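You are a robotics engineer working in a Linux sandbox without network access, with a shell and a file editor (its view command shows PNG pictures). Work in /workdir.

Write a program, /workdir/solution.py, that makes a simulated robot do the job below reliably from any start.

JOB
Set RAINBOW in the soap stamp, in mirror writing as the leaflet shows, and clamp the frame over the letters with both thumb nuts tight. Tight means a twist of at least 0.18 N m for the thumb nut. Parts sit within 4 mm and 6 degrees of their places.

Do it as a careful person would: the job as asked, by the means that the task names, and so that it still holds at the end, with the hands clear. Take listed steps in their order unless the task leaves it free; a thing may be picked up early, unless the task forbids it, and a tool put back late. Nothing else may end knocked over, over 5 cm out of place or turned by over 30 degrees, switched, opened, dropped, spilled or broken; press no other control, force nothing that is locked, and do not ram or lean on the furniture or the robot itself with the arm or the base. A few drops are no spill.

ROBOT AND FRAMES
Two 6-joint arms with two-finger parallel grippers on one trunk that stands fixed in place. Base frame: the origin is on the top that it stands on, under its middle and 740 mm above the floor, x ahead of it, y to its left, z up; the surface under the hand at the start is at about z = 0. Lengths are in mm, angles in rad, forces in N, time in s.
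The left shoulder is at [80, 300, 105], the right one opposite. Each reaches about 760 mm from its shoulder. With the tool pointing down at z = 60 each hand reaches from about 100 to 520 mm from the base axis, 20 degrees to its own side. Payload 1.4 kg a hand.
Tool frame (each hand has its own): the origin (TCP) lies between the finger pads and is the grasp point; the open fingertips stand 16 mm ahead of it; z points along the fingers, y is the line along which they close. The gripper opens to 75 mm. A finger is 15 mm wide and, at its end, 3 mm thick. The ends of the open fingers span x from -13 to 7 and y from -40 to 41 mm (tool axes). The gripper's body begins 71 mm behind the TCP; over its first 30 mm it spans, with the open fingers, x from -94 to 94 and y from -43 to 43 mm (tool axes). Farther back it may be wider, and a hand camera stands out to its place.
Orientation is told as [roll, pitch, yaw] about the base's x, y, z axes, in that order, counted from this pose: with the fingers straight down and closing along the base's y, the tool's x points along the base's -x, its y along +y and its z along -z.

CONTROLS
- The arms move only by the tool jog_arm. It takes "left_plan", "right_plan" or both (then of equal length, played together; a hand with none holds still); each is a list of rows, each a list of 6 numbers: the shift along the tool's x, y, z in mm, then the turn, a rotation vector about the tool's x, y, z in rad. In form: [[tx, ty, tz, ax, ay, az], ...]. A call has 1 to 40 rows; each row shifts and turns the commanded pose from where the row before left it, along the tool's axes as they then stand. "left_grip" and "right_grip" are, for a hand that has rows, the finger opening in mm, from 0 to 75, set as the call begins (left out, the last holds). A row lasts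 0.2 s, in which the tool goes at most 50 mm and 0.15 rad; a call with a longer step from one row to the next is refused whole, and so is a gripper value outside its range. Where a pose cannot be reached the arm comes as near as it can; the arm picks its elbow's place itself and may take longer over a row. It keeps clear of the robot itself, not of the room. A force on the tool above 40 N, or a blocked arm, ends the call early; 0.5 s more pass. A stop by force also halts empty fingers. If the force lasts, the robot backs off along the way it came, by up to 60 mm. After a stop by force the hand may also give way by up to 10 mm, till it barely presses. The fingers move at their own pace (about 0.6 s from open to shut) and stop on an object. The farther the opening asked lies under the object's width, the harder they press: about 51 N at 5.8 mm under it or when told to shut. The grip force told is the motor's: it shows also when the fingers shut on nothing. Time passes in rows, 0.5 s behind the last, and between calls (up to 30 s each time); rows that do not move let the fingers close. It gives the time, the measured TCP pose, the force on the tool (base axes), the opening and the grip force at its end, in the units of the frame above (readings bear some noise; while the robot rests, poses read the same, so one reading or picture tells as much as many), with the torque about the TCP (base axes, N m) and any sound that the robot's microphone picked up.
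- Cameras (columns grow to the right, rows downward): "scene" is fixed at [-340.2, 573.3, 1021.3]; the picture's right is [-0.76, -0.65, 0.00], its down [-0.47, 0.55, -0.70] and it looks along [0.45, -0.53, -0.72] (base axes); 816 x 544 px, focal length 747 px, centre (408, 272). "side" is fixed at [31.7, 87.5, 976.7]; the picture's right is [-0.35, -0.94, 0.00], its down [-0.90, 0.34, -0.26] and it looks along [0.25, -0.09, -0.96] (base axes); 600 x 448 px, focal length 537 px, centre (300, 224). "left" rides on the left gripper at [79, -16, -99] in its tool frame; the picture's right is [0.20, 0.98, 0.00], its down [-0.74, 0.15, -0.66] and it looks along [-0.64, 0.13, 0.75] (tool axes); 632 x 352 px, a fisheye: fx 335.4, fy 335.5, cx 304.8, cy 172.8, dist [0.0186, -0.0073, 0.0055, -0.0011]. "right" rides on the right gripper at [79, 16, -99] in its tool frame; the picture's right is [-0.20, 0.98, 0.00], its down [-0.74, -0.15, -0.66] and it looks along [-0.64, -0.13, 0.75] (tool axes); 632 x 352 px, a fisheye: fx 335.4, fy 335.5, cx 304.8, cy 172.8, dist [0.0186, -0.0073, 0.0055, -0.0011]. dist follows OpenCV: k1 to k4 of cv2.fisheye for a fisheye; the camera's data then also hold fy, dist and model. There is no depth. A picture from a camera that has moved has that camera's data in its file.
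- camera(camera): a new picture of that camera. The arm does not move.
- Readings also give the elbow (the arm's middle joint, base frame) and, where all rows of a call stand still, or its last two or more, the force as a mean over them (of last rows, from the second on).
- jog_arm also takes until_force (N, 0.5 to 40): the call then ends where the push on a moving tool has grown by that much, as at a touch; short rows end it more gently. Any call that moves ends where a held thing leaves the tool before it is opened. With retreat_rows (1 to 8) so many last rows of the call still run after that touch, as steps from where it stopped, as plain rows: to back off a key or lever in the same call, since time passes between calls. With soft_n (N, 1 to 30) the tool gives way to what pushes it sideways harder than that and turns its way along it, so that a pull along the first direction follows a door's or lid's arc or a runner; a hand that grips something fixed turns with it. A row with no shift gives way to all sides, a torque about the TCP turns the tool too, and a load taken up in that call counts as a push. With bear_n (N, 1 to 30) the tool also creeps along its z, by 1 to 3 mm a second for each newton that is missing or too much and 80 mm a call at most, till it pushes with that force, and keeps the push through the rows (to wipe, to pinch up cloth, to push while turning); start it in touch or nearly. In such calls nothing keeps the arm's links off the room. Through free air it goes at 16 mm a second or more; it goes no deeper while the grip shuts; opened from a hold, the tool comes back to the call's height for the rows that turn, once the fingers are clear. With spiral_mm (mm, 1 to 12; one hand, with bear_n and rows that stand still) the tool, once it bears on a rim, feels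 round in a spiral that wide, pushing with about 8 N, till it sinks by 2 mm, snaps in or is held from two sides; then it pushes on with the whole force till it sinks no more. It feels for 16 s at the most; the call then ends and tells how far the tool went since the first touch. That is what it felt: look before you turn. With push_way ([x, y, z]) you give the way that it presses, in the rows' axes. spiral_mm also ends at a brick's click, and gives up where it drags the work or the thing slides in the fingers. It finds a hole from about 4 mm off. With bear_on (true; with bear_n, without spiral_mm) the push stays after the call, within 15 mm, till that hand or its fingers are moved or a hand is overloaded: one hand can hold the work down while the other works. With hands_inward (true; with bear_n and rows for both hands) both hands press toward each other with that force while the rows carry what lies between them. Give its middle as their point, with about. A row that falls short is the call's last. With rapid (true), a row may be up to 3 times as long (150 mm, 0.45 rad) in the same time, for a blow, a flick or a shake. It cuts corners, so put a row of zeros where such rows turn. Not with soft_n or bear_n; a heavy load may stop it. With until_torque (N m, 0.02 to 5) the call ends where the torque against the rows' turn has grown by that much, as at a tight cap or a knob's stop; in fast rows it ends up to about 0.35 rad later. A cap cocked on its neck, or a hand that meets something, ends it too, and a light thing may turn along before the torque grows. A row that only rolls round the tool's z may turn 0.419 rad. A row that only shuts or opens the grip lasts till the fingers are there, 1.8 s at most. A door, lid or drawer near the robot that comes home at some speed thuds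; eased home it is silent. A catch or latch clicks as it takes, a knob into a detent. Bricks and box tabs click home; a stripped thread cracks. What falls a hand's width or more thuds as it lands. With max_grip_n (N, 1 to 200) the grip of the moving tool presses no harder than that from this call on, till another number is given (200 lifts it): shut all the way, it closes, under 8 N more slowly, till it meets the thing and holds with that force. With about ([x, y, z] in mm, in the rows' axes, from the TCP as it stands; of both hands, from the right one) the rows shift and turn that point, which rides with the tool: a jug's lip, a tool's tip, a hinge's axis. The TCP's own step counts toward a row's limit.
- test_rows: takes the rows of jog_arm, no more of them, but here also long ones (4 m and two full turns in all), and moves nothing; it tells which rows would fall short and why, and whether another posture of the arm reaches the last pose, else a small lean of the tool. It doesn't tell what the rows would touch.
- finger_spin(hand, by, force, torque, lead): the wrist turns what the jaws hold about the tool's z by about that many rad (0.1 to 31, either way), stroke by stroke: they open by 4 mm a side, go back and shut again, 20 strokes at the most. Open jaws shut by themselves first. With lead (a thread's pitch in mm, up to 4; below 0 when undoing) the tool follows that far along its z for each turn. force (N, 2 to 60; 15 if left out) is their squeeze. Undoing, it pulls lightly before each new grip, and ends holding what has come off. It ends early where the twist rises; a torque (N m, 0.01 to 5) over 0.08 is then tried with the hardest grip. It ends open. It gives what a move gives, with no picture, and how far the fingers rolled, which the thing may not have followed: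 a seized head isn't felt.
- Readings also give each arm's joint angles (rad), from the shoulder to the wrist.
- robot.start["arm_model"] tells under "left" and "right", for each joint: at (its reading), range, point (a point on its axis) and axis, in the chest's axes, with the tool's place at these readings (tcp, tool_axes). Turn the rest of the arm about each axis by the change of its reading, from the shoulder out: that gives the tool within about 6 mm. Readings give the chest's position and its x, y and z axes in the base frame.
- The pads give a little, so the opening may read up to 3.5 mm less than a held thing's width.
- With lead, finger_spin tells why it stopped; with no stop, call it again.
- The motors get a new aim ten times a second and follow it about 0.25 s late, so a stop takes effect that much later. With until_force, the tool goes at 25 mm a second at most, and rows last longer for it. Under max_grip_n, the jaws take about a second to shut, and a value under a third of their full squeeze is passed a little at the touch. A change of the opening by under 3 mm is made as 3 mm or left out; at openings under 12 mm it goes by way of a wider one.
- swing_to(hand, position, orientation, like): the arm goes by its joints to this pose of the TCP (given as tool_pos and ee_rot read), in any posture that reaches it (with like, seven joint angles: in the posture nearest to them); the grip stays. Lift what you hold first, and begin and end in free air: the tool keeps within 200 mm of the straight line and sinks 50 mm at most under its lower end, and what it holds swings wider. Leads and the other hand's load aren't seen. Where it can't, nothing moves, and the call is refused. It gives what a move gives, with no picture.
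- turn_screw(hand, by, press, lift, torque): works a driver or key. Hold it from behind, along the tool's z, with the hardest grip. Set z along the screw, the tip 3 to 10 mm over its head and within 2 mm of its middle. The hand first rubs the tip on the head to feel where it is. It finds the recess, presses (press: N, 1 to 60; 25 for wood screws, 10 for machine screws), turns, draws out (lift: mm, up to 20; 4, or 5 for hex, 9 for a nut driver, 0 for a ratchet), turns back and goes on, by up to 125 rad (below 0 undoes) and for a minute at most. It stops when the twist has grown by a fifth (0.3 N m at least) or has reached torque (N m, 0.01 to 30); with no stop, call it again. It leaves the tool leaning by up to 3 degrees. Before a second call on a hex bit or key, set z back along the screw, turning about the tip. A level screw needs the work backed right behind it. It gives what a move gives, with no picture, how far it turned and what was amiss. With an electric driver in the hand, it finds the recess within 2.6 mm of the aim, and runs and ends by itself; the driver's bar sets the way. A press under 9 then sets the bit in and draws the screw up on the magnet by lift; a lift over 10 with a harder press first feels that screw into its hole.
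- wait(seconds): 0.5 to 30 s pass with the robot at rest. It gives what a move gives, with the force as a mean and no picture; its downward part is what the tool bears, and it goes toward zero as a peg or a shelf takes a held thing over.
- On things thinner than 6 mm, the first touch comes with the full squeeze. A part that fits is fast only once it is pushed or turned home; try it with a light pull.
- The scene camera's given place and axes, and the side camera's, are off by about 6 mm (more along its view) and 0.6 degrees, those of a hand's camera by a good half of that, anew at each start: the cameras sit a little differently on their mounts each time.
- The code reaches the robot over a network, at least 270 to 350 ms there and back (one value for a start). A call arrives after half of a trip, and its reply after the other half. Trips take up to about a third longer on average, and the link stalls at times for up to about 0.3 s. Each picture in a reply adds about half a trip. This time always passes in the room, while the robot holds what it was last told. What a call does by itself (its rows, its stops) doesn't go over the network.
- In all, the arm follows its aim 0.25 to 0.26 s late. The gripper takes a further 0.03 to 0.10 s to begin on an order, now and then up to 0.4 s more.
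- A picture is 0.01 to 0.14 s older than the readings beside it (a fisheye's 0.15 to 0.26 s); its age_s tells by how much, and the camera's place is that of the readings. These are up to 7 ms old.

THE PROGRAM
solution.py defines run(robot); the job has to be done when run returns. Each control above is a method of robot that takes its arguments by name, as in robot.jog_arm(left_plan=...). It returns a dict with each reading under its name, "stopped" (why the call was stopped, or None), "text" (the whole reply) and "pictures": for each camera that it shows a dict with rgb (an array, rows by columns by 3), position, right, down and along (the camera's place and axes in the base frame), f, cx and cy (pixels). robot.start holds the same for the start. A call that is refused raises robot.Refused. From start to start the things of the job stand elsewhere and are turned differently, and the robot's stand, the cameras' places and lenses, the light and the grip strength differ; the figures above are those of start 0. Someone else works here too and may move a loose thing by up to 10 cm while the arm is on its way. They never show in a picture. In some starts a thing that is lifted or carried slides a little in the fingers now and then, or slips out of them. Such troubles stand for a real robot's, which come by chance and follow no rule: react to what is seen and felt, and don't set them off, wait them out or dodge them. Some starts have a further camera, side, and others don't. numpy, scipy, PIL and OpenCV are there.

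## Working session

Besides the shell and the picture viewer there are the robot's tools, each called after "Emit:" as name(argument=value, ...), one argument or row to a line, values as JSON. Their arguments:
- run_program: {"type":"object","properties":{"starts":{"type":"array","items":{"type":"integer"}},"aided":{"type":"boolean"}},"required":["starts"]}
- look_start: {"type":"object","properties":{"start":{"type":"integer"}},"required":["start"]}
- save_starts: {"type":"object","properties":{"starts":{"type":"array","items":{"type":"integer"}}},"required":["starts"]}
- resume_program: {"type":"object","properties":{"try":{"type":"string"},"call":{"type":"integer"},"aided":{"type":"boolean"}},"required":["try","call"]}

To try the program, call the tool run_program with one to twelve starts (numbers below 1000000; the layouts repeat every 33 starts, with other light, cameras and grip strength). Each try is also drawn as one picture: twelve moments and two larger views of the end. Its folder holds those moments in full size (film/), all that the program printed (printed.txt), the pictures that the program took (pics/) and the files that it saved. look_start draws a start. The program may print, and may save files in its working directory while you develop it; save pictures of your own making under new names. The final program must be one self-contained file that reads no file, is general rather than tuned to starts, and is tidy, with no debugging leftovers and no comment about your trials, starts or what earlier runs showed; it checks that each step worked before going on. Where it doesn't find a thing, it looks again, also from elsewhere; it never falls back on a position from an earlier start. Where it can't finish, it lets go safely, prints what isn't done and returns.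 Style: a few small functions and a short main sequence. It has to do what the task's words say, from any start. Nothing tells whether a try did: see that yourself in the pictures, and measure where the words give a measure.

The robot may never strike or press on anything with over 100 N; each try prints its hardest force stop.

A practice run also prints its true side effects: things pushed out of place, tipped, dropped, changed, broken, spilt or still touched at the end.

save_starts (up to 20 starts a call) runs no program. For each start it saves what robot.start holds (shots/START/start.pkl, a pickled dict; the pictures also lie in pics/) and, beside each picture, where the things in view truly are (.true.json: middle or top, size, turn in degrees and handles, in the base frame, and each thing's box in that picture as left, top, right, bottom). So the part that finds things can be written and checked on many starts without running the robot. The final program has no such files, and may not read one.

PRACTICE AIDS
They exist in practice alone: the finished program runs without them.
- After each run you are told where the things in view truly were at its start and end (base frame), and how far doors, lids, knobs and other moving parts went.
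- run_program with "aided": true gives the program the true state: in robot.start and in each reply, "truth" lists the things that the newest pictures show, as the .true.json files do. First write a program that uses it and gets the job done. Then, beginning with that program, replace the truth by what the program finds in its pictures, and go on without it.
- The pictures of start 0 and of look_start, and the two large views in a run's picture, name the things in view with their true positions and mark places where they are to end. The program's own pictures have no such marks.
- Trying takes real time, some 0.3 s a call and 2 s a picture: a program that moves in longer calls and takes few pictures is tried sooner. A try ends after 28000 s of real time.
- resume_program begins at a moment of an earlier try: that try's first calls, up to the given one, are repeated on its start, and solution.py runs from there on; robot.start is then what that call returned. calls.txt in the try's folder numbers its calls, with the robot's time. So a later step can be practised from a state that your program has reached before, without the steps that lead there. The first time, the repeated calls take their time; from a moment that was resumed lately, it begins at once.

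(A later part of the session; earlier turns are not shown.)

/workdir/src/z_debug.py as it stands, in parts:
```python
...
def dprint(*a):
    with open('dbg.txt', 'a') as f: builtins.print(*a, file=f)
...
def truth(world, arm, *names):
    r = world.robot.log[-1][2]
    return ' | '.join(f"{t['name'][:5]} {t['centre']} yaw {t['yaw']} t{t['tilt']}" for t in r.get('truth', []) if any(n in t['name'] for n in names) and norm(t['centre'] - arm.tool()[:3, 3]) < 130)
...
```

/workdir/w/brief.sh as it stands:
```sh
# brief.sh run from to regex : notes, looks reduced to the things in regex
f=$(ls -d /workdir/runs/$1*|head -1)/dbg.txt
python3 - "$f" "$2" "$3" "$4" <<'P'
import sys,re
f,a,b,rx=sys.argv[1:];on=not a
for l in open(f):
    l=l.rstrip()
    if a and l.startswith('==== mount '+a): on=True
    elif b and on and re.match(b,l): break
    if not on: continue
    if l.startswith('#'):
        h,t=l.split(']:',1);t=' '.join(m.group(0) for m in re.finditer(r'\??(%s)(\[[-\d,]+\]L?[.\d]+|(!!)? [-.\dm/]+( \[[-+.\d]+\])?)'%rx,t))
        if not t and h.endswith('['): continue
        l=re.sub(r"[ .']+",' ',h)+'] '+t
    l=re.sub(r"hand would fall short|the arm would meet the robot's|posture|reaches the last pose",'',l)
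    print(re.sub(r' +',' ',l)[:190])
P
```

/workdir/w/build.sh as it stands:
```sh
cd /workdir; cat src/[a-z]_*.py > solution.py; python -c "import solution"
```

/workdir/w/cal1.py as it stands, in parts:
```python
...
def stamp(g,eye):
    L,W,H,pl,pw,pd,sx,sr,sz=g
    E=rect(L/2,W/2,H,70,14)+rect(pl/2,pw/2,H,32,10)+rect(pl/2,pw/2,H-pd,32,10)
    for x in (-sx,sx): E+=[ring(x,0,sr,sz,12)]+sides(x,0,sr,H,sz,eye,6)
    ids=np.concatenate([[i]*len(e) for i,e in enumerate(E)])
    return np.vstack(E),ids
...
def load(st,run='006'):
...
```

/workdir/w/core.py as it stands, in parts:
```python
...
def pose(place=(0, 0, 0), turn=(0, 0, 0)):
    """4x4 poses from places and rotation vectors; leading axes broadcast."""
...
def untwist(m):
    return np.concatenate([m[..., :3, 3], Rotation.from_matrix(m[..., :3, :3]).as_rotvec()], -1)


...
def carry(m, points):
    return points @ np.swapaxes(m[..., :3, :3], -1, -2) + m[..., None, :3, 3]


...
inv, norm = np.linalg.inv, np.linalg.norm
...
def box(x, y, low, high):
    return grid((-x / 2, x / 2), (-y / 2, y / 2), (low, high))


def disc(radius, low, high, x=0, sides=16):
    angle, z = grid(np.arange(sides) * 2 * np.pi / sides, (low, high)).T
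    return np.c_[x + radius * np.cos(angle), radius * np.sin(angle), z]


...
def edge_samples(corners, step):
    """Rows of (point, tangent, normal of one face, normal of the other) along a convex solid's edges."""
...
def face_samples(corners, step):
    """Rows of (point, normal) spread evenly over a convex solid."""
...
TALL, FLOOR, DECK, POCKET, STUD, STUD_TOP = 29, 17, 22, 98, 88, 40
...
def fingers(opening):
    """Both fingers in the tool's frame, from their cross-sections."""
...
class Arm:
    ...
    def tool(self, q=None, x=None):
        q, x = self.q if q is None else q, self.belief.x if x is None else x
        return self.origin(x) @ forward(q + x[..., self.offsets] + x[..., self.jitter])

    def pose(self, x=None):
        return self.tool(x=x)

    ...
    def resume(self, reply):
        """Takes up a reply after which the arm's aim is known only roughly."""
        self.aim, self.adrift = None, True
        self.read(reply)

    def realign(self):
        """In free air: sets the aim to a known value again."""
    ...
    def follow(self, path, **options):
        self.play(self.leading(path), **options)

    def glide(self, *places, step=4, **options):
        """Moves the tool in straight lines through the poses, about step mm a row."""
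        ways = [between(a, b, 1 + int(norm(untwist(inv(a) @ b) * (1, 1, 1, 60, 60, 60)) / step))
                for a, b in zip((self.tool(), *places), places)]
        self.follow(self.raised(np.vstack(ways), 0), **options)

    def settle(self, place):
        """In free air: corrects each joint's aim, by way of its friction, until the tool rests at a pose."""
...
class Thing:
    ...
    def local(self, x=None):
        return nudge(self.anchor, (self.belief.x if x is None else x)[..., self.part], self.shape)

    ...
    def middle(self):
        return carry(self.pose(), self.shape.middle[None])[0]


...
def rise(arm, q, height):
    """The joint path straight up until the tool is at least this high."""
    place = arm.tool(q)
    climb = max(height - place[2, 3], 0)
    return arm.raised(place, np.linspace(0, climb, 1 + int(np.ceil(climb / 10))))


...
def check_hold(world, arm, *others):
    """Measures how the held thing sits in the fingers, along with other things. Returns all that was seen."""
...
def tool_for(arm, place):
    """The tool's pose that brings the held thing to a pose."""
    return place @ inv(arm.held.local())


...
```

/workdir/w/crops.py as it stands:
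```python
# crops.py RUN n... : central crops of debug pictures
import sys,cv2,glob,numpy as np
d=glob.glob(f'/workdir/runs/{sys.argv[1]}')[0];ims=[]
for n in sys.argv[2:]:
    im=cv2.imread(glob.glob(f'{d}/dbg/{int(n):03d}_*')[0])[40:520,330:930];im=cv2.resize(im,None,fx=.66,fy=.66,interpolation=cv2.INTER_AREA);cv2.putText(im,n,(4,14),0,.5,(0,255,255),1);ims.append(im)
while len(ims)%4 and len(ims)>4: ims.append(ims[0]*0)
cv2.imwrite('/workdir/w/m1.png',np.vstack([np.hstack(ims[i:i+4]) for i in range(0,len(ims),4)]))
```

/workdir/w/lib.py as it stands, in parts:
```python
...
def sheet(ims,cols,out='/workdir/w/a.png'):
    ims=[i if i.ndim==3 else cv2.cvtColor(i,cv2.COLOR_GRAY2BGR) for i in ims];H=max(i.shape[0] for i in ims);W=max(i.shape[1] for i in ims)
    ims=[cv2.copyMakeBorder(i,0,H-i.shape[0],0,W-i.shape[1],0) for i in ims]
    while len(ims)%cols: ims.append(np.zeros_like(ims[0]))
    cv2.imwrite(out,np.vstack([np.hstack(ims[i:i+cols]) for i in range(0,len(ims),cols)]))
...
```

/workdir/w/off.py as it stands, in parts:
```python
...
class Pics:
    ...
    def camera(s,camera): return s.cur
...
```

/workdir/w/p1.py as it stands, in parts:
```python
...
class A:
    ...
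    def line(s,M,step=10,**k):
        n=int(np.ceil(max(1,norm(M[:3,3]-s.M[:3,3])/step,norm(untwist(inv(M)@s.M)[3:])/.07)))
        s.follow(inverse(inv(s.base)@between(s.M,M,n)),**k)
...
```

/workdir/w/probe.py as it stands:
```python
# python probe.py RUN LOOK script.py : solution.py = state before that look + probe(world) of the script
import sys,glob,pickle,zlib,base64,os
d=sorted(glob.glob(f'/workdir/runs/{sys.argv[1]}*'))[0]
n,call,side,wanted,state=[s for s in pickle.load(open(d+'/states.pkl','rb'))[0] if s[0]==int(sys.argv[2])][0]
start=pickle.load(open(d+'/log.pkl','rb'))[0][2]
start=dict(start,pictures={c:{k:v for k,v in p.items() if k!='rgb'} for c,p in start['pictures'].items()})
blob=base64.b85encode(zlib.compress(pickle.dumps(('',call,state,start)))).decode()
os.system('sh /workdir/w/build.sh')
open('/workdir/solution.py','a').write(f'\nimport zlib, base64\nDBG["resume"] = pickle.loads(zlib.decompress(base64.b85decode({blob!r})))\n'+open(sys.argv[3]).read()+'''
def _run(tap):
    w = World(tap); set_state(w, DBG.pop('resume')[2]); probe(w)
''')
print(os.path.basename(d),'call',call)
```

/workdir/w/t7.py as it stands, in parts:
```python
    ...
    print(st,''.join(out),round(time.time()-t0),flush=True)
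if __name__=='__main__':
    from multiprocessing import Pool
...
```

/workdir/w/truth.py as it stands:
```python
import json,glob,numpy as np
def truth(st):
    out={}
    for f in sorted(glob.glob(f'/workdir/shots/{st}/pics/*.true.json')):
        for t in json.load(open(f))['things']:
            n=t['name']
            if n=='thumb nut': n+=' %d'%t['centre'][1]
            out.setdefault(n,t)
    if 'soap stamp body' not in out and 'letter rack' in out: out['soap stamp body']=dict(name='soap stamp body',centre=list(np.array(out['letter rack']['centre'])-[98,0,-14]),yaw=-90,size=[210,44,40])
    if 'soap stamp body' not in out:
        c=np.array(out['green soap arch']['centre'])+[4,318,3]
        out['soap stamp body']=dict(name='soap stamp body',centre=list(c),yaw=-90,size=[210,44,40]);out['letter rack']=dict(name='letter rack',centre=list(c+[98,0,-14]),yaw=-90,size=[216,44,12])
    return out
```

```bash
cd /workdir/w; cat > p_sp.py <<'E'

def probe(world):
    arm = world.arms[0]; nut = arm.held; slot = pose((STUD, 0, 37)) @ pose(turn=untwist(inv(world.stamp.pose()) @ nut.pose())[3:] * Z)
    def at(up, radius=0, angle=0):
        return tool_for(arm, world.stamp.pose() @ slot @ pose(up * Z)) @ pose((radius * np.sin(angle), radius * np.cos(angle), 0))
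    def state(tag, pic=True):
        if pic: world.robot.camera(camera='right')
        dprint(tag, (inv(world.stamp.pose() @ slot) @ nut.pose())[:3, 3], 'w', nut.middle(), arm.reply['right_contact_force'], truth(world, arm, 'nut') if pic else '')
    for k in range(7):
        arm.glide(at(11)); check_hold(world, arm, world.stamp, world.frame)
        arm.settle(at(7, (0, 0, 2, 2, 3, 3, 4)[k], k * 2.2)); state('over')
        r = world.robot.jog_arm(right_plan=[[0] * 6] * 5, bear_n=6, spiral_mm=6)
        dprint('  ', ' | '.join(l for l in r['text'].split('\n') if not l.startswith(('left', 'right_', 'chest', 'right joints'))))
        arm.resume(r); state('after')
        arm.follow(rise(arm, arm.q, 75)); arm.realign()
E
python probe.py 032_start4 63 p_sp.py
```

```text
032_start4 call 311
```

Emit:
resume_program(
  try="032_start4",
  call=311,
  aided=true,
)

```text
start 4: the program ran to its end; ended at 1206 s after 74 calls; force stops 0; side effects: st nut0 is still touched; picture: runs/033_start4/film.png
truly, at the start (base frame, mm): red letter block middle [378.0, -351.0, 15.0], turned 62.0 degrees; orange letter block middle [116.0, 128.0, 15.0], turned 113.0 degrees; yellow letter block middle [60.0, -112.0, 15.0], turned 144.0 degrees; green letter block middle [204.0, 5.0, 15.0], turned 103.0 degrees; teal letter block middle [396.0, -185.0, 15.0], turned -169.0 degrees; blue letter block middle [204.0, -359.0, 15.0], turned 133.0 degrees; purple letter block middle [336.0, 87.0, 15.0], turned -54.0 degrees; clamp frame middle [231.0, -296.0, 4.0], turned 5.0 degrees; thumb nut middle [388.0, -87.0, 6.0], turned 129.0 degrees; thumb nut middle [12.0, -77.0, 6.0], turned 85.0 degrees; red soap arch middle [298.0, -442.0, 27.0], turned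 -86.0 degrees; stamp leaflet middle [532.0, -129.0, 133.0], turned -91.0 degrees; letter rack middle [315.0, -140.0, 6.0], turned -90.0 degrees; soap stamp body middle [217.0, -140.0, 20.0], turned -90.0 degrees; green soap arch middle [213.0, -458.0, 17.0], turned -94.0 degrees; yellow soap arch middle [355.0, -600.0, 20.0], turned -93.0 degrees
truly, at the end (base frame, mm): red letter block middle [217.0, -182.0, 31.0], turned -90.0 degrees; orange letter block middle [217.0, -169.0, 31.0], turned -90.0 degrees; yellow letter block middle [217.0, -157.0, 31.0], turned -90.0 degrees; green letter block middle [218.0, -145.0, 31.0], turned 90.0 degrees; teal letter block middle [218.0, -131.0, 31.0], turned -90.0 degrees; blue letter block middle [218.0, -116.0, 31.0], turned -90.0 degrees; purple letter block middle [218.0, -101.0, 31.0], turned -90.0 degrees; clamp frame middle [218.0, -140.0, 27.0], turned 90.0 degrees; thumb nut middle [226.0, -233.0, 59.0], turned 66.0 degrees; thumb nut middle [12.0, -77.0, 6.0], turned 85.0 degrees; soap stamp body middle [218.0, -140.0, 20.0], turned -90.0 degrees; letter rack middle [315.0, -140.0, 6.0], turned -90.0 degrees; red soap arch middle [298.0, -442.0, 27.0], turned -86.0 degrees; green soap arch middle [213.0, -458.0, 17.0], turned -94.0 degrees; stamp leaflet middle [532.0, -129.0, 133.0], turned -91.0 degrees; rainbow mould middle [240.0, -600.0, 20.0], turned -90.0 degrees
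cpu 6
```

```bash
cd /workdir; grep -v "^#\|^hold" runs/033_start4/dbg.txt | cut -c1-330
```

```text
over [-0.05  0.03  6.26] w [ 215.45 -229.36   49.66] [0.3, 0.9, -3.1] thumb [216.0, -229.0, 48.0] yaw 66.0 t1
   time_s: 1011.6 | the right tool went since the first touch: [0.7, -0.4, -2.9]
after [-1.3  -0.37 -2.84] w [ 216.85 -230.32   40.56] [-1.1, 5.6, 7.1] thumb [216.0, -229.0, 43.0] yaw 64.0 t0
over [-0.27  0.19  6.8 ] w [ 215.67 -229.85   50.21] [-1.7, -0.2, -1.4] thumb [216.0, -230.0, 51.0] yaw 66.0 t6
   time_s: 1041.1 | the right tool went since the first touch: [1.6, -3.5, -0.1]
after [-6.51 -6.44  1.03] w [ 224.48 -230.55   44.51] [4.6, 0.9, 9.1] thumb [225.0, -230.0, 46.0] yaw 65.0 t2
over [ 0.43 -1.29  6.97] w [ 216.66 -228.11   50.38] [3.6, 0.1, 0.8] thumb [218.0, -228.0, 51.0] yaw 66.0 t6
   time_s: 1073.1 | the right tool went since the first touch: [1.9, 0.0, -2.9]
after [-0.02 -1.49 -2.09] w [ 217.28 -228.34   41.33] [-4.4, -2.4, 7.1] thumb [217.0, -228.0, 43.0] yaw 66.0 t0
over [ 0.9  -0.58  7.47] w [ 215.71 -228.07   50.88] [-0.3, -0.9, -2.3] thumb [216.0, -228.0, 52.0] yaw 66.0 t1
   time_s: 1106.0 | the right tool went since the first touch: [0.2, -0.9, -0.6]
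after [-1.31 -2.5  -2.35] w [ 218.55 -228.83   41.07] [4.5, 3.0, 6.9] thumb [218.0, -229.0, 43.0] yaw 65.0 t0
over [-2.51  1.98  7.06] w [ 215.72 -232.28   50.48] [3.3, 0.0, 0.9] thumb [216.0, -232.0, 52.0] yaw 66.0 t1
   c360 jog_arm: None | the right tool went since the first touch: [1.9, -1.6, 0.0]
   time_s: 1136.7 | right hand out of reach, approached as far as the arm can: row 5 (row 5: the arm would meet the robot's body; short by 0.0 mm and 0.0 rad) | the right tool went since the first touch: [1.9, -1.6, 0.0]
after [-6.24  0.83  0.72] w [ 219.15 -234.49   44.18] [-1.1, 3.4, 6.5] thumb [218.0, -234.0, 45.0] yaw 67.0 t1
over [-1.16 -2.33  6.56] w [ 219.77 -228.21   49.99] [1.4, 2.9, -0.1] thumb [218.0, -228.0, 51.0] yaw 66.0 t1
   c371 jog_arm: None | the right tool went since the first touch: [2.5, -3.7, -0.3]
   time_s: 1169.2 | right hand out of reach, approached as far as the arm can: row 5 (row 5: the arm would meet the robot's body; short by 0.0 mm and 0.0 rad) | the right tool went since the first touch: [2.5, -3.7, -0.3]
after [-3.25  5.77  0.86] w [ 214.92 -235.1    44.26] [3.1, 1.1, 8.3] thumb [213.0, -236.0, 45.0] yaw 66.0 t1
over [3.58 1.22 6.78] w [ 214.03 -226.93   50.16] [-2.1, -2.7, -2.8] thumb [213.0, -227.0, 51.0] yaw 66.0 t1
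   time_s: 1202.0 | the right tool went since the first touch: [6.2, -3.2, -0.6]
after [-4.03 -1.63 -0.48] w [ 221.42 -230.98   42.98] [-2.2, 2.1, 4.5] thumb [219.0, -230.0, 45.0] yaw 65.0 t2
```

```bash
cd /workdir/w; cat > p_sp.py <<'E'

def probe(world):
    arm = world.arms[0]; nut = arm.held; slot = pose((STUD, 0, 37)) @ pose(turn=untwist(inv(world.stamp.pose()) @ nut.pose())[3:] * Z)
    def at(up, radius=0, angle=0):
        return tool_for(arm, world.stamp.pose() @ slot @ pose(up * Z)) @ pose((radius * np.sin(angle), radius * np.cos(angle), 0))
    for k in range(8):
        arm.glide(at(11)); check_hold(world, arm, world.stamp, world.frame)
        H = []; s = ''
        for i, (r, a) in enumerate([(5, k * np.pi)] + [(1.1 * i ** .5, 2.4 * i + k) for i in range(14)]):
            if i: arm.glide(pose(4 * Z) @ arm.tool(), step=1.5)
            arm.settle(at(max(H, default=4) + 3.5, r, a))
            arm.glide(at(max(H, default=4) - 6.5, r, a), step=1.5)
            e = (inv(world.stamp.pose() @ slot) @ nut.pose())[:3, 3]; c = (inv(world.stamp.pose() @ slot) @ at(0, r, a) @ nut.local())[:2, 3]
            H.append(e[2]); s += f" ({c[0]:.1f},{c[1]:.1f})>({e[0]:.1f},{e[1]:.1f}) {e[2]:.1f};"
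            if e[2] < max(H) - 1.8: break
        world.robot.camera(camera='right')
        dprint(k, s, truth(world, arm, 'nut'), arm.reply['time_s'])
        arm.follow(rise(arm, arm.q, 75))
E
python probe.py 032_start4 63 p_sp.py
```

```text
032_start4 call 311
```

Emit:
resume_program(
  try="032_start4",
  call=311,
  aided=true,
)

```text
start 4: the program ran to its end; ended at 1335 s after 195 calls; force stops 0; side effects: st nut0 is still touched; picture: runs/034_start4/film.png
truly, at the start (base frame, mm): red letter block middle [378.0, -351.0, 15.0], turned 62.0 degrees; orange letter block middle [116.0, 128.0, 15.0], turned 113.0 degrees; yellow letter block middle [60.0, -112.0, 15.0], turned 144.0 degrees; green letter block middle [204.0, 5.0, 15.0], turned 103.0 degrees; teal letter block middle [396.0, -185.0, 15.0], turned -169.0 degrees; blue letter block middle [204.0, -359.0, 15.0], turned 133.0 degrees; purple letter block middle [336.0, 87.0, 15.0], turned -54.0 degrees; clamp frame middle [231.0, -296.0, 4.0], turned 5.0 degrees; thumb nut middle [388.0, -87.0, 6.0], turned 129.0 degrees; thumb nut middle [12.0, -77.0, 6.0], turned 85.0 degrees; red soap arch middle [298.0, -442.0, 27.0], turned -86.0 degrees; stamp leaflet middle [532.0, -129.0, 133.0], turned -91.0 degrees; letter rack middle [315.0, -140.0, 6.0], turned -90.0 degrees; soap stamp body middle [217.0, -140.0, 20.0], turned -90.0 degrees; green soap arch middle [213.0, -458.0, 17.0], turned -94.0 degrees; yellow soap arch middle [355.0, -600.0, 20.0], turned -93.0 degrees
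truly, at the end (base frame, mm): red letter block middle [216.0, -182.0, 31.0], turned -90.0 degrees; orange letter block middle [217.0, -169.0, 31.0], turned -90.0 degrees; yellow letter block middle [217.0, -157.0, 31.0], turned -90.0 degrees; green letter block middle [217.0, -145.0, 31.0], turned 90.0 degrees; teal letter block middle [217.0, -131.0, 31.0], turned -90.0 degrees; blue letter block middle [217.0, -118.0, 31.0], turned -90.0 degrees; purple letter block middle [217.0, -102.0, 31.0], turned -90.0 degrees; clamp frame middle [216.0, -141.0, 27.0], turned 90.0 degrees; thumb nut middle [216.0, -228.0, 66.0], turned 65.0 degrees; thumb nut middle [12.0, -77.0, 6.0], turned 85.0 degrees; soap stamp body middle [217.0, -141.0, 20.0], turned -90.0 degrees; letter rack middle [315.0, -140.0, 6.0], turned -90.0 degrees; red soap arch middle [298.0, -442.0, 27.0], turned -86.0 degrees; green soap arch middle [213.0, -458.0, 17.0], turned -94.0 degrees; stamp leaflet middle [532.0, -129.0, 133.0], turned -91.0 degrees; rainbow mould middle [240.0, -600.0, 20.0], turned -90.0 degrees
cpu 9
```

```bash
cd /workdir; grep -v "^#" runs/034_start4/dbg.txt | cut -c1-520
```

```text
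hold nut 1 24.0 [ 0.05 -0.1  -2.39  0.   -0.01 -0.  ]
0  (4.9,-0.9)>(4.8,0.6) 3.1; (-0.0,0.0)>(0.7,1.1) 0.3; thumb [216.0, -229.0, 43.0] yaw 66.0 t0 1003.0
hold nut 1 24.0 [-1.07  0.03 -2.38  0.    0.   -0.  ]
1  (-4.9,0.9)>(-4.0,4.2) 3.4; (0.0,0.0)>(0.3,0.8) 0.4; thumb [216.0, -229.0, 43.0] yaw 66.0 t0 1027.6
hold nut 1 24.0 [-1.94  0.11 -2.08  0.    0.04 -0.01]
2  (4.9,-0.9)>(6.2,1.7) 2.9; (-0.0,-0.0)>(-0.3,0.3) 0.0; thumb [217.0, -229.0, 43.0] yaw 65.0 t0 1050.5
hold nut 1 24.0 [-2.99  0.08 -2.03  0.01  0.06 -0.01]
3  (-4.9,0.9)>(-3.7,3.4) 2.7; (0.0,-0.0)>(0.4,-0.2) -0.1; thumb [217.0, -229.0, 43.0] yaw 65.0 t0 1076.1
hold nut 1 24.0 [-3.89  0.01 -1.8   0.01  0.07 -0.01]
4  (4.9,-0.9)>(6.0,1.0) 2.6; (0.0,0.0)>(0.7,2.5) 2.5; (1.1,-0.1)>(2.0,1.7) 2.5; (-1.1,1.1)>(-0.2,3.3) 2.7; (0.0,-1.9)>(0.1,-0.4) -0.3; thumb [217.0, -229.0, 43.0] yaw 66.0 t0 1130.1
hold nut 1 24.0 [-4.4   0.07 -1.29  0.    0.06 -0.02]
5  (-4.9,0.9)>(-4.1,4.0) 2.5; (-0.0,-0.0)>(0.8,2.1) 2.6; (0.7,0.9)>(0.8,3.4) 2.3; (-1.5,-0.3)>(0.4,2.6) 2.4; (1.6,-1.0)>(1.3,1.8) 2.5; (-0.6,2.1)>(1.0,4.9) 2.7; (-1.1,-2.2)>(-0.4,-1.0) -0.2; thumb [217.0, -229.0, 43.0] yaw 66.0 t0 1201.5
hold nut 1 24.0 [-4.69  0.03 -0.91  0.01  0.05 -0.02]
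6  (4.9,-1.0)>(4.2,2.0) 2.4; (0.0,-0.0)>(1.4,3.0) 2.4; (-0.4,1.0)>(-0.3,2.5) 2.1; (-0.6,-1.4)>(0.2,-1.0) -0.8; thumb [218.0, -228.0, 43.0] yaw 65.0 t0 1244.6
hold nut 1 24.0 [-5.29  0.07 -0.63  0.01  0.04 -0.02]
7  (-4.9,1.0)>(-4.1,2.9) 2.0; (-0.0,-0.0)>(0.8,2.5) 2.0; (-1.1,0.2)>(-0.5,4.8) 2.1; (0.9,-1.3)>(1.0,0.8) 1.8; (0.3,1.9)>(1.0,3.5) 2.0; (-1.7,-1.4)>(-0.8,1.1) 2.0; (2.5,-0.1)>(3.4,1.0) 1.7; (-1.9,1.9)>(-1.9,4.4) 1.8; (0.1,-2.9)>(0.9,-0.9) -1.0; thumb [216.0, -228.0, 43.0] yaw 64.0 t0 1332.3
```

```bash
cd /workdir/w; sh brief.sh 032_start16 "nut 1" "==== mount nut 2" "nut 1" | awk '/test_rows/{n++; if(n>1) next} /^plan/{n=0} {print}' | cut -c1-150 | head -44;  python - <<'E'
import pickle,re
L=pickle.load(open('/workdir/runs/032_start16/log.pkl','rb'))
for i,(n,k,r) in enumerate(L):
    if 372<i<400 and n!='camera':
        t=r if isinstance(r,str) else ' '.join(l for l in r['text'].split('\n') if 'short' in l)
        print(i,n,len(k.get('left_plan',[])),re.sub(r"left hand|the arm would|the robot's|reaches the last pose",'',t)[:150],'' if isinstance(r,str) else r.get('left_tool_pos',''))
E
python crops.py 032_start11 35 37 40 41
```

```text
==== mount nut 1 at call 393
plan nut 1 left 12 [110. 120. 0.] cost=7.6 direct=inf least=1.6 tool=[[-0.3, 0.0, -0.9], [3.4, 0.0, 17.4]]
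#68 c400 look l [ 62 157 69 ] [ nut 1 ] nut 1 .60m.69/1/1/0
grip nut 1 [ 3.53 -0.33 -2.12 0. 0.01 -0. ] [-1.6, -2.0, 12.7]
#69 c411 look l [109 118 51 ] [ nut 1 ] nut 1 .66m.66/.96/.82/1
hold nut 1 24.4 [-2.1 -0.02 -1.53 0. -0.04 -0. ]
#70 c415 look l [116 121 71 ] [ nut 1 ] nut 1 .77m.74/1/.86/0
plan nut 1 left 8 direct cost=1.8 direct=1.8 least=1.6 tool=[[0.0, 0.0, -1.0], [-0.0, 0.0, 18.0]]
#71 c418 look l [110 123 73 ] [ nut 1 ] nut 1 .86m.78/1/.83/0
grip nut 1 [ 0.66 -0.25 -0.33 0. -0. 0. ] [1.7, 0.4, 10.6]
#72 c429 look l [213 -29 88 ] [ nut 1 , stamp , frame ] nut 1 .74m.69/.96/.87/1
hold nut 1 24.0 [ 0.64 0.17 -1.62 -0. -0.01 0. ]
#73 c431 look l [211 -28 68 ] [ nut 1 , stamp , frame ] nut 1 .77m.70/.96/.88/0
hold nut 1 24.0 [ 0.51 0.21 -1.37 0. -0.02 0. ]
on stud 3.5380475126356217
dropped 0.8522516820046775
#74 c441 look l [215 -29 100 ] [ nut 1 , stamp ] nut 1 .85m.76/1/.72/0
after nut 1 True [ 0.27 0.28 0.2 -0.01 0. 0. ]
373 jog_arm 0  [200.1, 482.4, 162.1]
375 jog_arm 0  [199.7, 482.4, 161.7]
376 jog_arm 0  [199.6, 482.4, 161.7]
377 jog_arm 0  [199.4, 482.3, 161.7]
378 jog_arm 0  [199.3, 482.3, 161.7]
379 jog_arm 0  [199.2, 482.2, 161.6]
380 jog_arm 0  [198.9, 482.2, 161.6]
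381 jog_arm 0  [198.7, 482.1, 161.6]
382 jog_arm 0  [198.5, 482.0, 161.5]
383 test_rows 0  
384 jog_arm 0  [198.2, 481.9, 161.4]
385 jog_arm 0  [198.0, 481.7, 161.4]
387 jog_arm 0  [197.8, 481.6, 161.4]
389 jog_arm 0  [197.3, 481.6, 161.3]
390 jog_arm 0  [197.3, 481.5, 161.3]
391 jog_arm 0  [197.2, 481.5, 161.3]
392 jog_arm 0  [196.9, 481.3, 161.3]
394 jog_arm 0  [196.8, 481.3, 161.3]
395 jog_arm 0  [196.6, 481.1, 161.5]
396 jog_arm 0  [196.6, 481.1, 161.5]
397 jog_arm 0  [196.5, 481.0, 161.5]
398 jog_arm 0  [196.4, 481.0, 161.5]
```

View /workdir/w/m1.png

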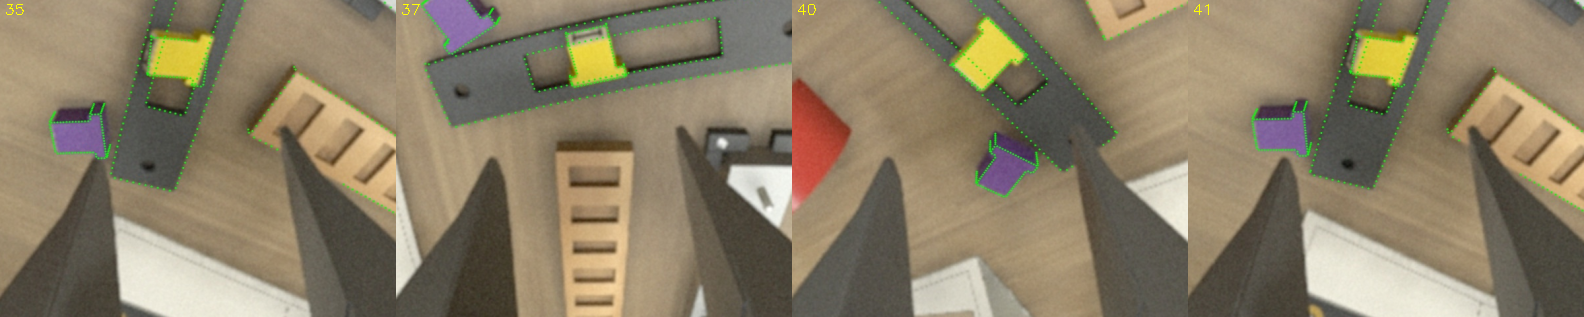

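```bash
cd /workdir/w; sh brief.sh 032_start16 "A" "==== mount I" "A" | awk '/test_rows/{n++; if(n>1) next} /^plan/{n=0} {print}' | cut -c1-150 | head -40;  python - <<'E'
import pickle,re
L=pickle.load(open('/workdir/runs/032_start16/log.pkl','rb'))
k0=[i for i,(n,k,r) in enumerate(L) if isinstance(r,str)][0]
for i,(n,k,r) in enumerate(L):
    if k0-7<i<k0+9 and n!='camera':
        t=r if isinstance(r,str) else ' '.join(l for l in r['text'].split('\n') if 'short' in l)
        print(i,n,len(k.get('left_plan',[])),re.sub(r"left hand|the arm would|the robot's|reaches the last pose",'',t)[:170],'' if isinstance(r,str) else (r.get('left_tool_pos',''),r.get('left_joint angles','')))
E
```

```text
==== mount A at call 100
plan A left 760 [140. 165. 0.] cost=9.2 direct=inf least=2.4 tool=[[0.0, 0.5, -0.9], [-0.0, -6.3, 28.9]]
 c101 test_rows: None |
trouble the robot is in the way of its left arm
plan A left 120 [125. 90. 0.] cost=9.4 direct=inf least=2.4 tool=[[-0.5, 0.0, -0.9], [6.3, 0.0, 28.9]]
#28 c110 look l [157 318 77 ] [ A ] A .58m.65/1/.79/4 [+1.04]
 c111 jog_arm: None |
trouble the left arm was stopped: out of reach
plan A left 116 [125. 90. 0.] cost=11.2 direct=inf least=2.4 tool=[[-0.5, 0.0, -0.9], [9.8, 0.0, 26.9]]
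 c112 jog_arm: None |
 c113 test_rows: None |
trouble the robot is in the way of its left arm
plan A left 760 [140. 165. 0.] cost=15.2 direct=inf least=2.4 tool=[[0.0, 0.5, -0.9], [-0.0, -6.3, 28.9]]
 c119 jog_arm: None |
 c120 test_rows: None |
trouble the robot is in the way of its left arm
plan A left 116 [125. 90. 0.] cost=17.2 direct=inf least=2.4 tool=[[-0.5, 0.0, -0.9], [9.8, 0.0, 26.9]]
 c124 jog_arm: None |
 c125 test_rows: None |
trouble the robot is in the way of its left arm
plan A left 760 [140. 165. 0.] cost=21.2 direct=inf least=2.4 tool=[[0.0, 0.5, -0.9], [-0.0, -6.3, 28.9]]
 c131 jog_arm: None |
 c132 test_rows: None |
trouble the robot is in the way of its left arm
plan A left 116 [125. 90. 0.] cost=23.2 direct=inf least=2.4 tool=[[-0.5, 0.0, -0.9], [9.8, 0.0, 26.9]]
 c136 jog_arm: None |
 c137 test_rows: None |
trouble the robot is in the way of its left arm
plan A left 132 [140. 90. 0.] cost=26.5 direct=inf least=2.4 tool=[[-0.7, 0.0, -0.7], [6.4, 0.0, 28.8]]
 c143 jog_arm: None |
 c144 test_rows: None |
#29 c148 look l [160 327 65 ] [ A ] A .66m.67/1/.77/0 [+1.65]
grip A [ 3.34 -0.9 -3.58 0. 0.01 -0. ] [5.5, 2.4, 19.4]
trouble the robot is in the way of its left arm
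#30 c165 look l [198 216 68 ] [ A ] A .76m.59/.56/.90/5
hold A 19.1 [-3.72 0.16 6.84 0. -0.06 -0. ]
#31 c169 look l [196 219 92 ] [ A ] A .63m.65/.94/.78/1 [+2.16]
plan A left 528 [125. 90. 0.] cost=5.2 direct=inf least=2.4 tool=[[-0.0, 0.0, -1.0], [-1.5, 0.0, 31.0]]
#32 c174 look l [196 204 87 ] [ A ] A .79m.73/1/.72/0 [+2.72]
grip A [ 0.07 -0.13 -1.44 0.01 0. -0. ] [1.0, 1.6, 2.5]
107 test_rows 20  ('', '')
108 jog_arm 40  ([234.0, 283.1, 108.5], [-0.201, -0.026, 0.0, 2.009, 1.419, 1.417, 0.632])
109 jog_arm 29  ([158.5, 320.6, 72.2], [-0.81, -0.098, 0.0, 2.347, 1.36, 1.333, 0.429])
111 jog_arm 18  out of reach, approached as far as the arm can: row 13 (row 13:  meet  body; short by 4.0 mm and 0.0 rad) ([150.8, 300.0, 38.5], [-0.787, -0.122, 0.0, 2.519, 1.194, 1.302, 0.489])
112 jog_arm 10  out of reach, approached as far as the arm can: row 2 (row 2:  meet  body; short by 8.0 mm and 0.017 rad) ([150.5, 299.6, 38.3], [-0.785, -0.124, 0.0, 2.52, 1.194, 1.3, 0.489])
113 swing_to 0 it found no way there; nothing moved 
114 test_rows 37  would fall short: row 1, 2, 3, 4, 5, 6, 7, 8, 37 (row 1:  meet  body; short by 16.0 mm and 0.017 rad; no clear posture  from here; it does with the tool turned by [-0.26 ('', '')
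115 test_rows 19  would fall short: row 1, 2, 3, 4, 5, 6, 7, 8, 9, 19 (row 1:  meet  body; short by 16.0 mm and 0.017 rad; no clear posture  from here; it does with the tool turned by [-0 ('', '')
116 test_rows 24  would fall short: row 24 (row 24:  meet  body; short by 42.0 mm and 0.017 rad; no clear posture  from here; it does with the tool turned by [-0.262, 0.052, -0.017] rad a ('', '')
117 test_rows 29  would fall short: row 1, 2, 3, 4, 29 (row 1:  meet  body; short by 15.0 mm and 0.017 rad; no clear posture  from here; it does with the tool turned by [-0.262, 0.052, -0 ('', '')
118 test_rows 13  would fall short: row 1, 2, 3, 4, 13 (row 1:  meet  body; short by 15.0 mm and 0.017 rad; no clear posture  from here; it does with the tool turned by [-0.262, 0.052, -0 ('', '')
119 test_rows 9  would fall short: row 9 (row 9:  meet  body; short by 44.0 mm and 0.035 rad; no clear posture  from here; it does with the tool turned by [-0.262, 0.052, -0.017] rad abo ('', '')
120 jog_arm 10  out of reach, approached as far as the arm can: row 2 (row 2:  meet  body; short by 7.0 mm and 0.017 rad) ([150.0, 299.1, 38.1], [-0.785, -0.124, 0.0, 2.522, 1.192, 1.3, 0.489])
121 swing_to 0 it found no way there; nothing moved 
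```

```bash
cd /workdir/w; export OMP_NUM_THREADS=1; cat > k1.py <<'E'
from lib import *
import re
R=pickle.load(open('/workdir/runs/031_start0/reach.pkl','rb'))
FREE,HIT=[],[]
for P,t,op in R:
    bad=set()
    if 'short' in t: bad={int(n)-9 for n in re.findall(r'\d+',t.split('(')[0])}
    if any(b<0 for b in bad): continue
    first=min(bad,default=len(P))
    if first==0: continue
    FREE.append((P[first-1],op))
    if bad: HIT.append((P[first],op))
pickle.dump((FREE,HIT),open('edge2.pkl','wb'));print(len(FREE),len(HIT))
def parts(op):
    f=fingers(round(op)).parts
    s=lambda p,st:np.vstack([p,edge_samples(p,st)[:,0],face_samples(p,st)[:,0]])
    return dict(tips=np.vstack([s(p,4) for p in f[:4]]),fing=np.vstack([s(p,8) for p in f[4:]]),carr=s(box(96,op+80,-72,-52)-42*X,10),body=s(box(102,94,-101,-72)-43*X,10),cam=s(box(34,34,-125,-86)+80*X+16*Y,8),wrist=s(disc(38,-250,-101,-44,8),15))
if __name__=='__main__':
  PP={op:parts(op) for op in {o for _,o in FREE}};ims=[]
  for name in PP[FREE[0][1]]:
    W=np.vstack([carry(P,PP[op][name]) for P,op in FREE])+105*Z
    im=np.full((330,400,3),255,np.uint8)
    r=np.hypot(W[:,0],W[:,1]);k=(r<130)&(W[:,2]<325)&(W[:,2]>-4)
    im[(325-W[k,2]).astype(int),r[k].astype(int)]=0
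    k=(W[:,2]<40)&(abs(W[:,0]-60)<90)&(abs(W[:,1]-70)<95)
    im[(155-W[k,0]).astype(int)+150,(W[k,1]+190).astype(int)]=(200,0,0)
    for v in range(0,130,20): cv2.line(im,(v,0),(v,8),(0,0,255))
    for v in range(0,330,50): cv2.line(im,(0,325-v),(8,325-v),(0,0,255))
    cv2.rectangle(im,(90,305-36),(290,329),(0,0,255));cv2.circle(im,(190,305),38,(0,0,255))
    cv2.putText(im,name,(250,20),0,.6,0,1);ims.append(cv2.resize(im,None,fx=1.3,fy=1.3))
  sheet(ims,3,'m1.png')
E
python k1.py
```

```text
713 509Traceback (most recent call last):
  File "/workdir/w/k1.py", line 26, in <module>
    im[(155-W[k,0]).astype(int)+150,(W[k,1]+190).astype(int)]=(200,0,0)
    ~~^^^^^^^^^^^^^^^^^^^^^^^^^^^^^^^^^^^^^^^^^^^^^^^^^^^^^^^
IndexError: index 334 is out of bounds for axis 0 with size 330
```

View /workdir/w/m1.png

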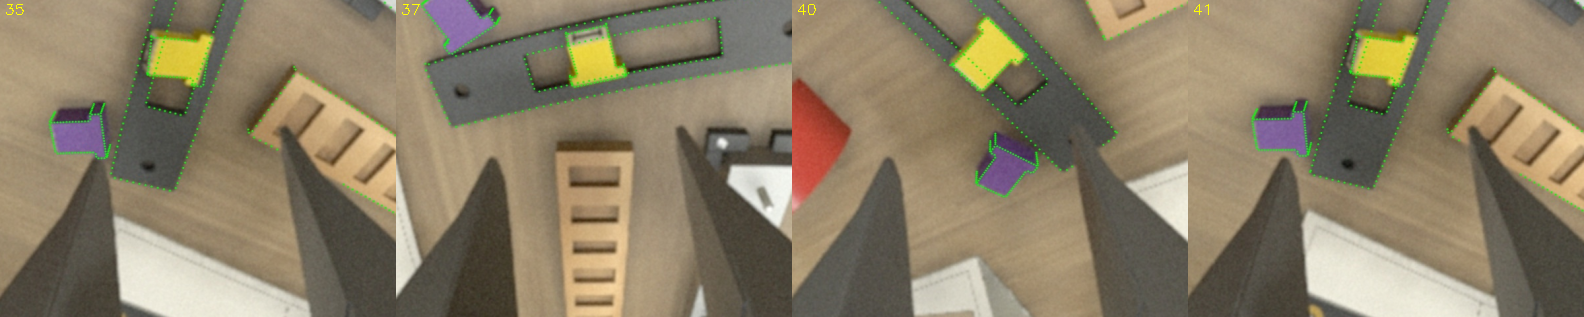

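```bash
cd /workdir/w; export OMP_NUM_THREADS=1; sed -i 's/(abs(W\[:,0\]-60)<90)/(abs(W[:,0]-65)<85)/' k1.py; python k1.py
```

```text
713 509
```

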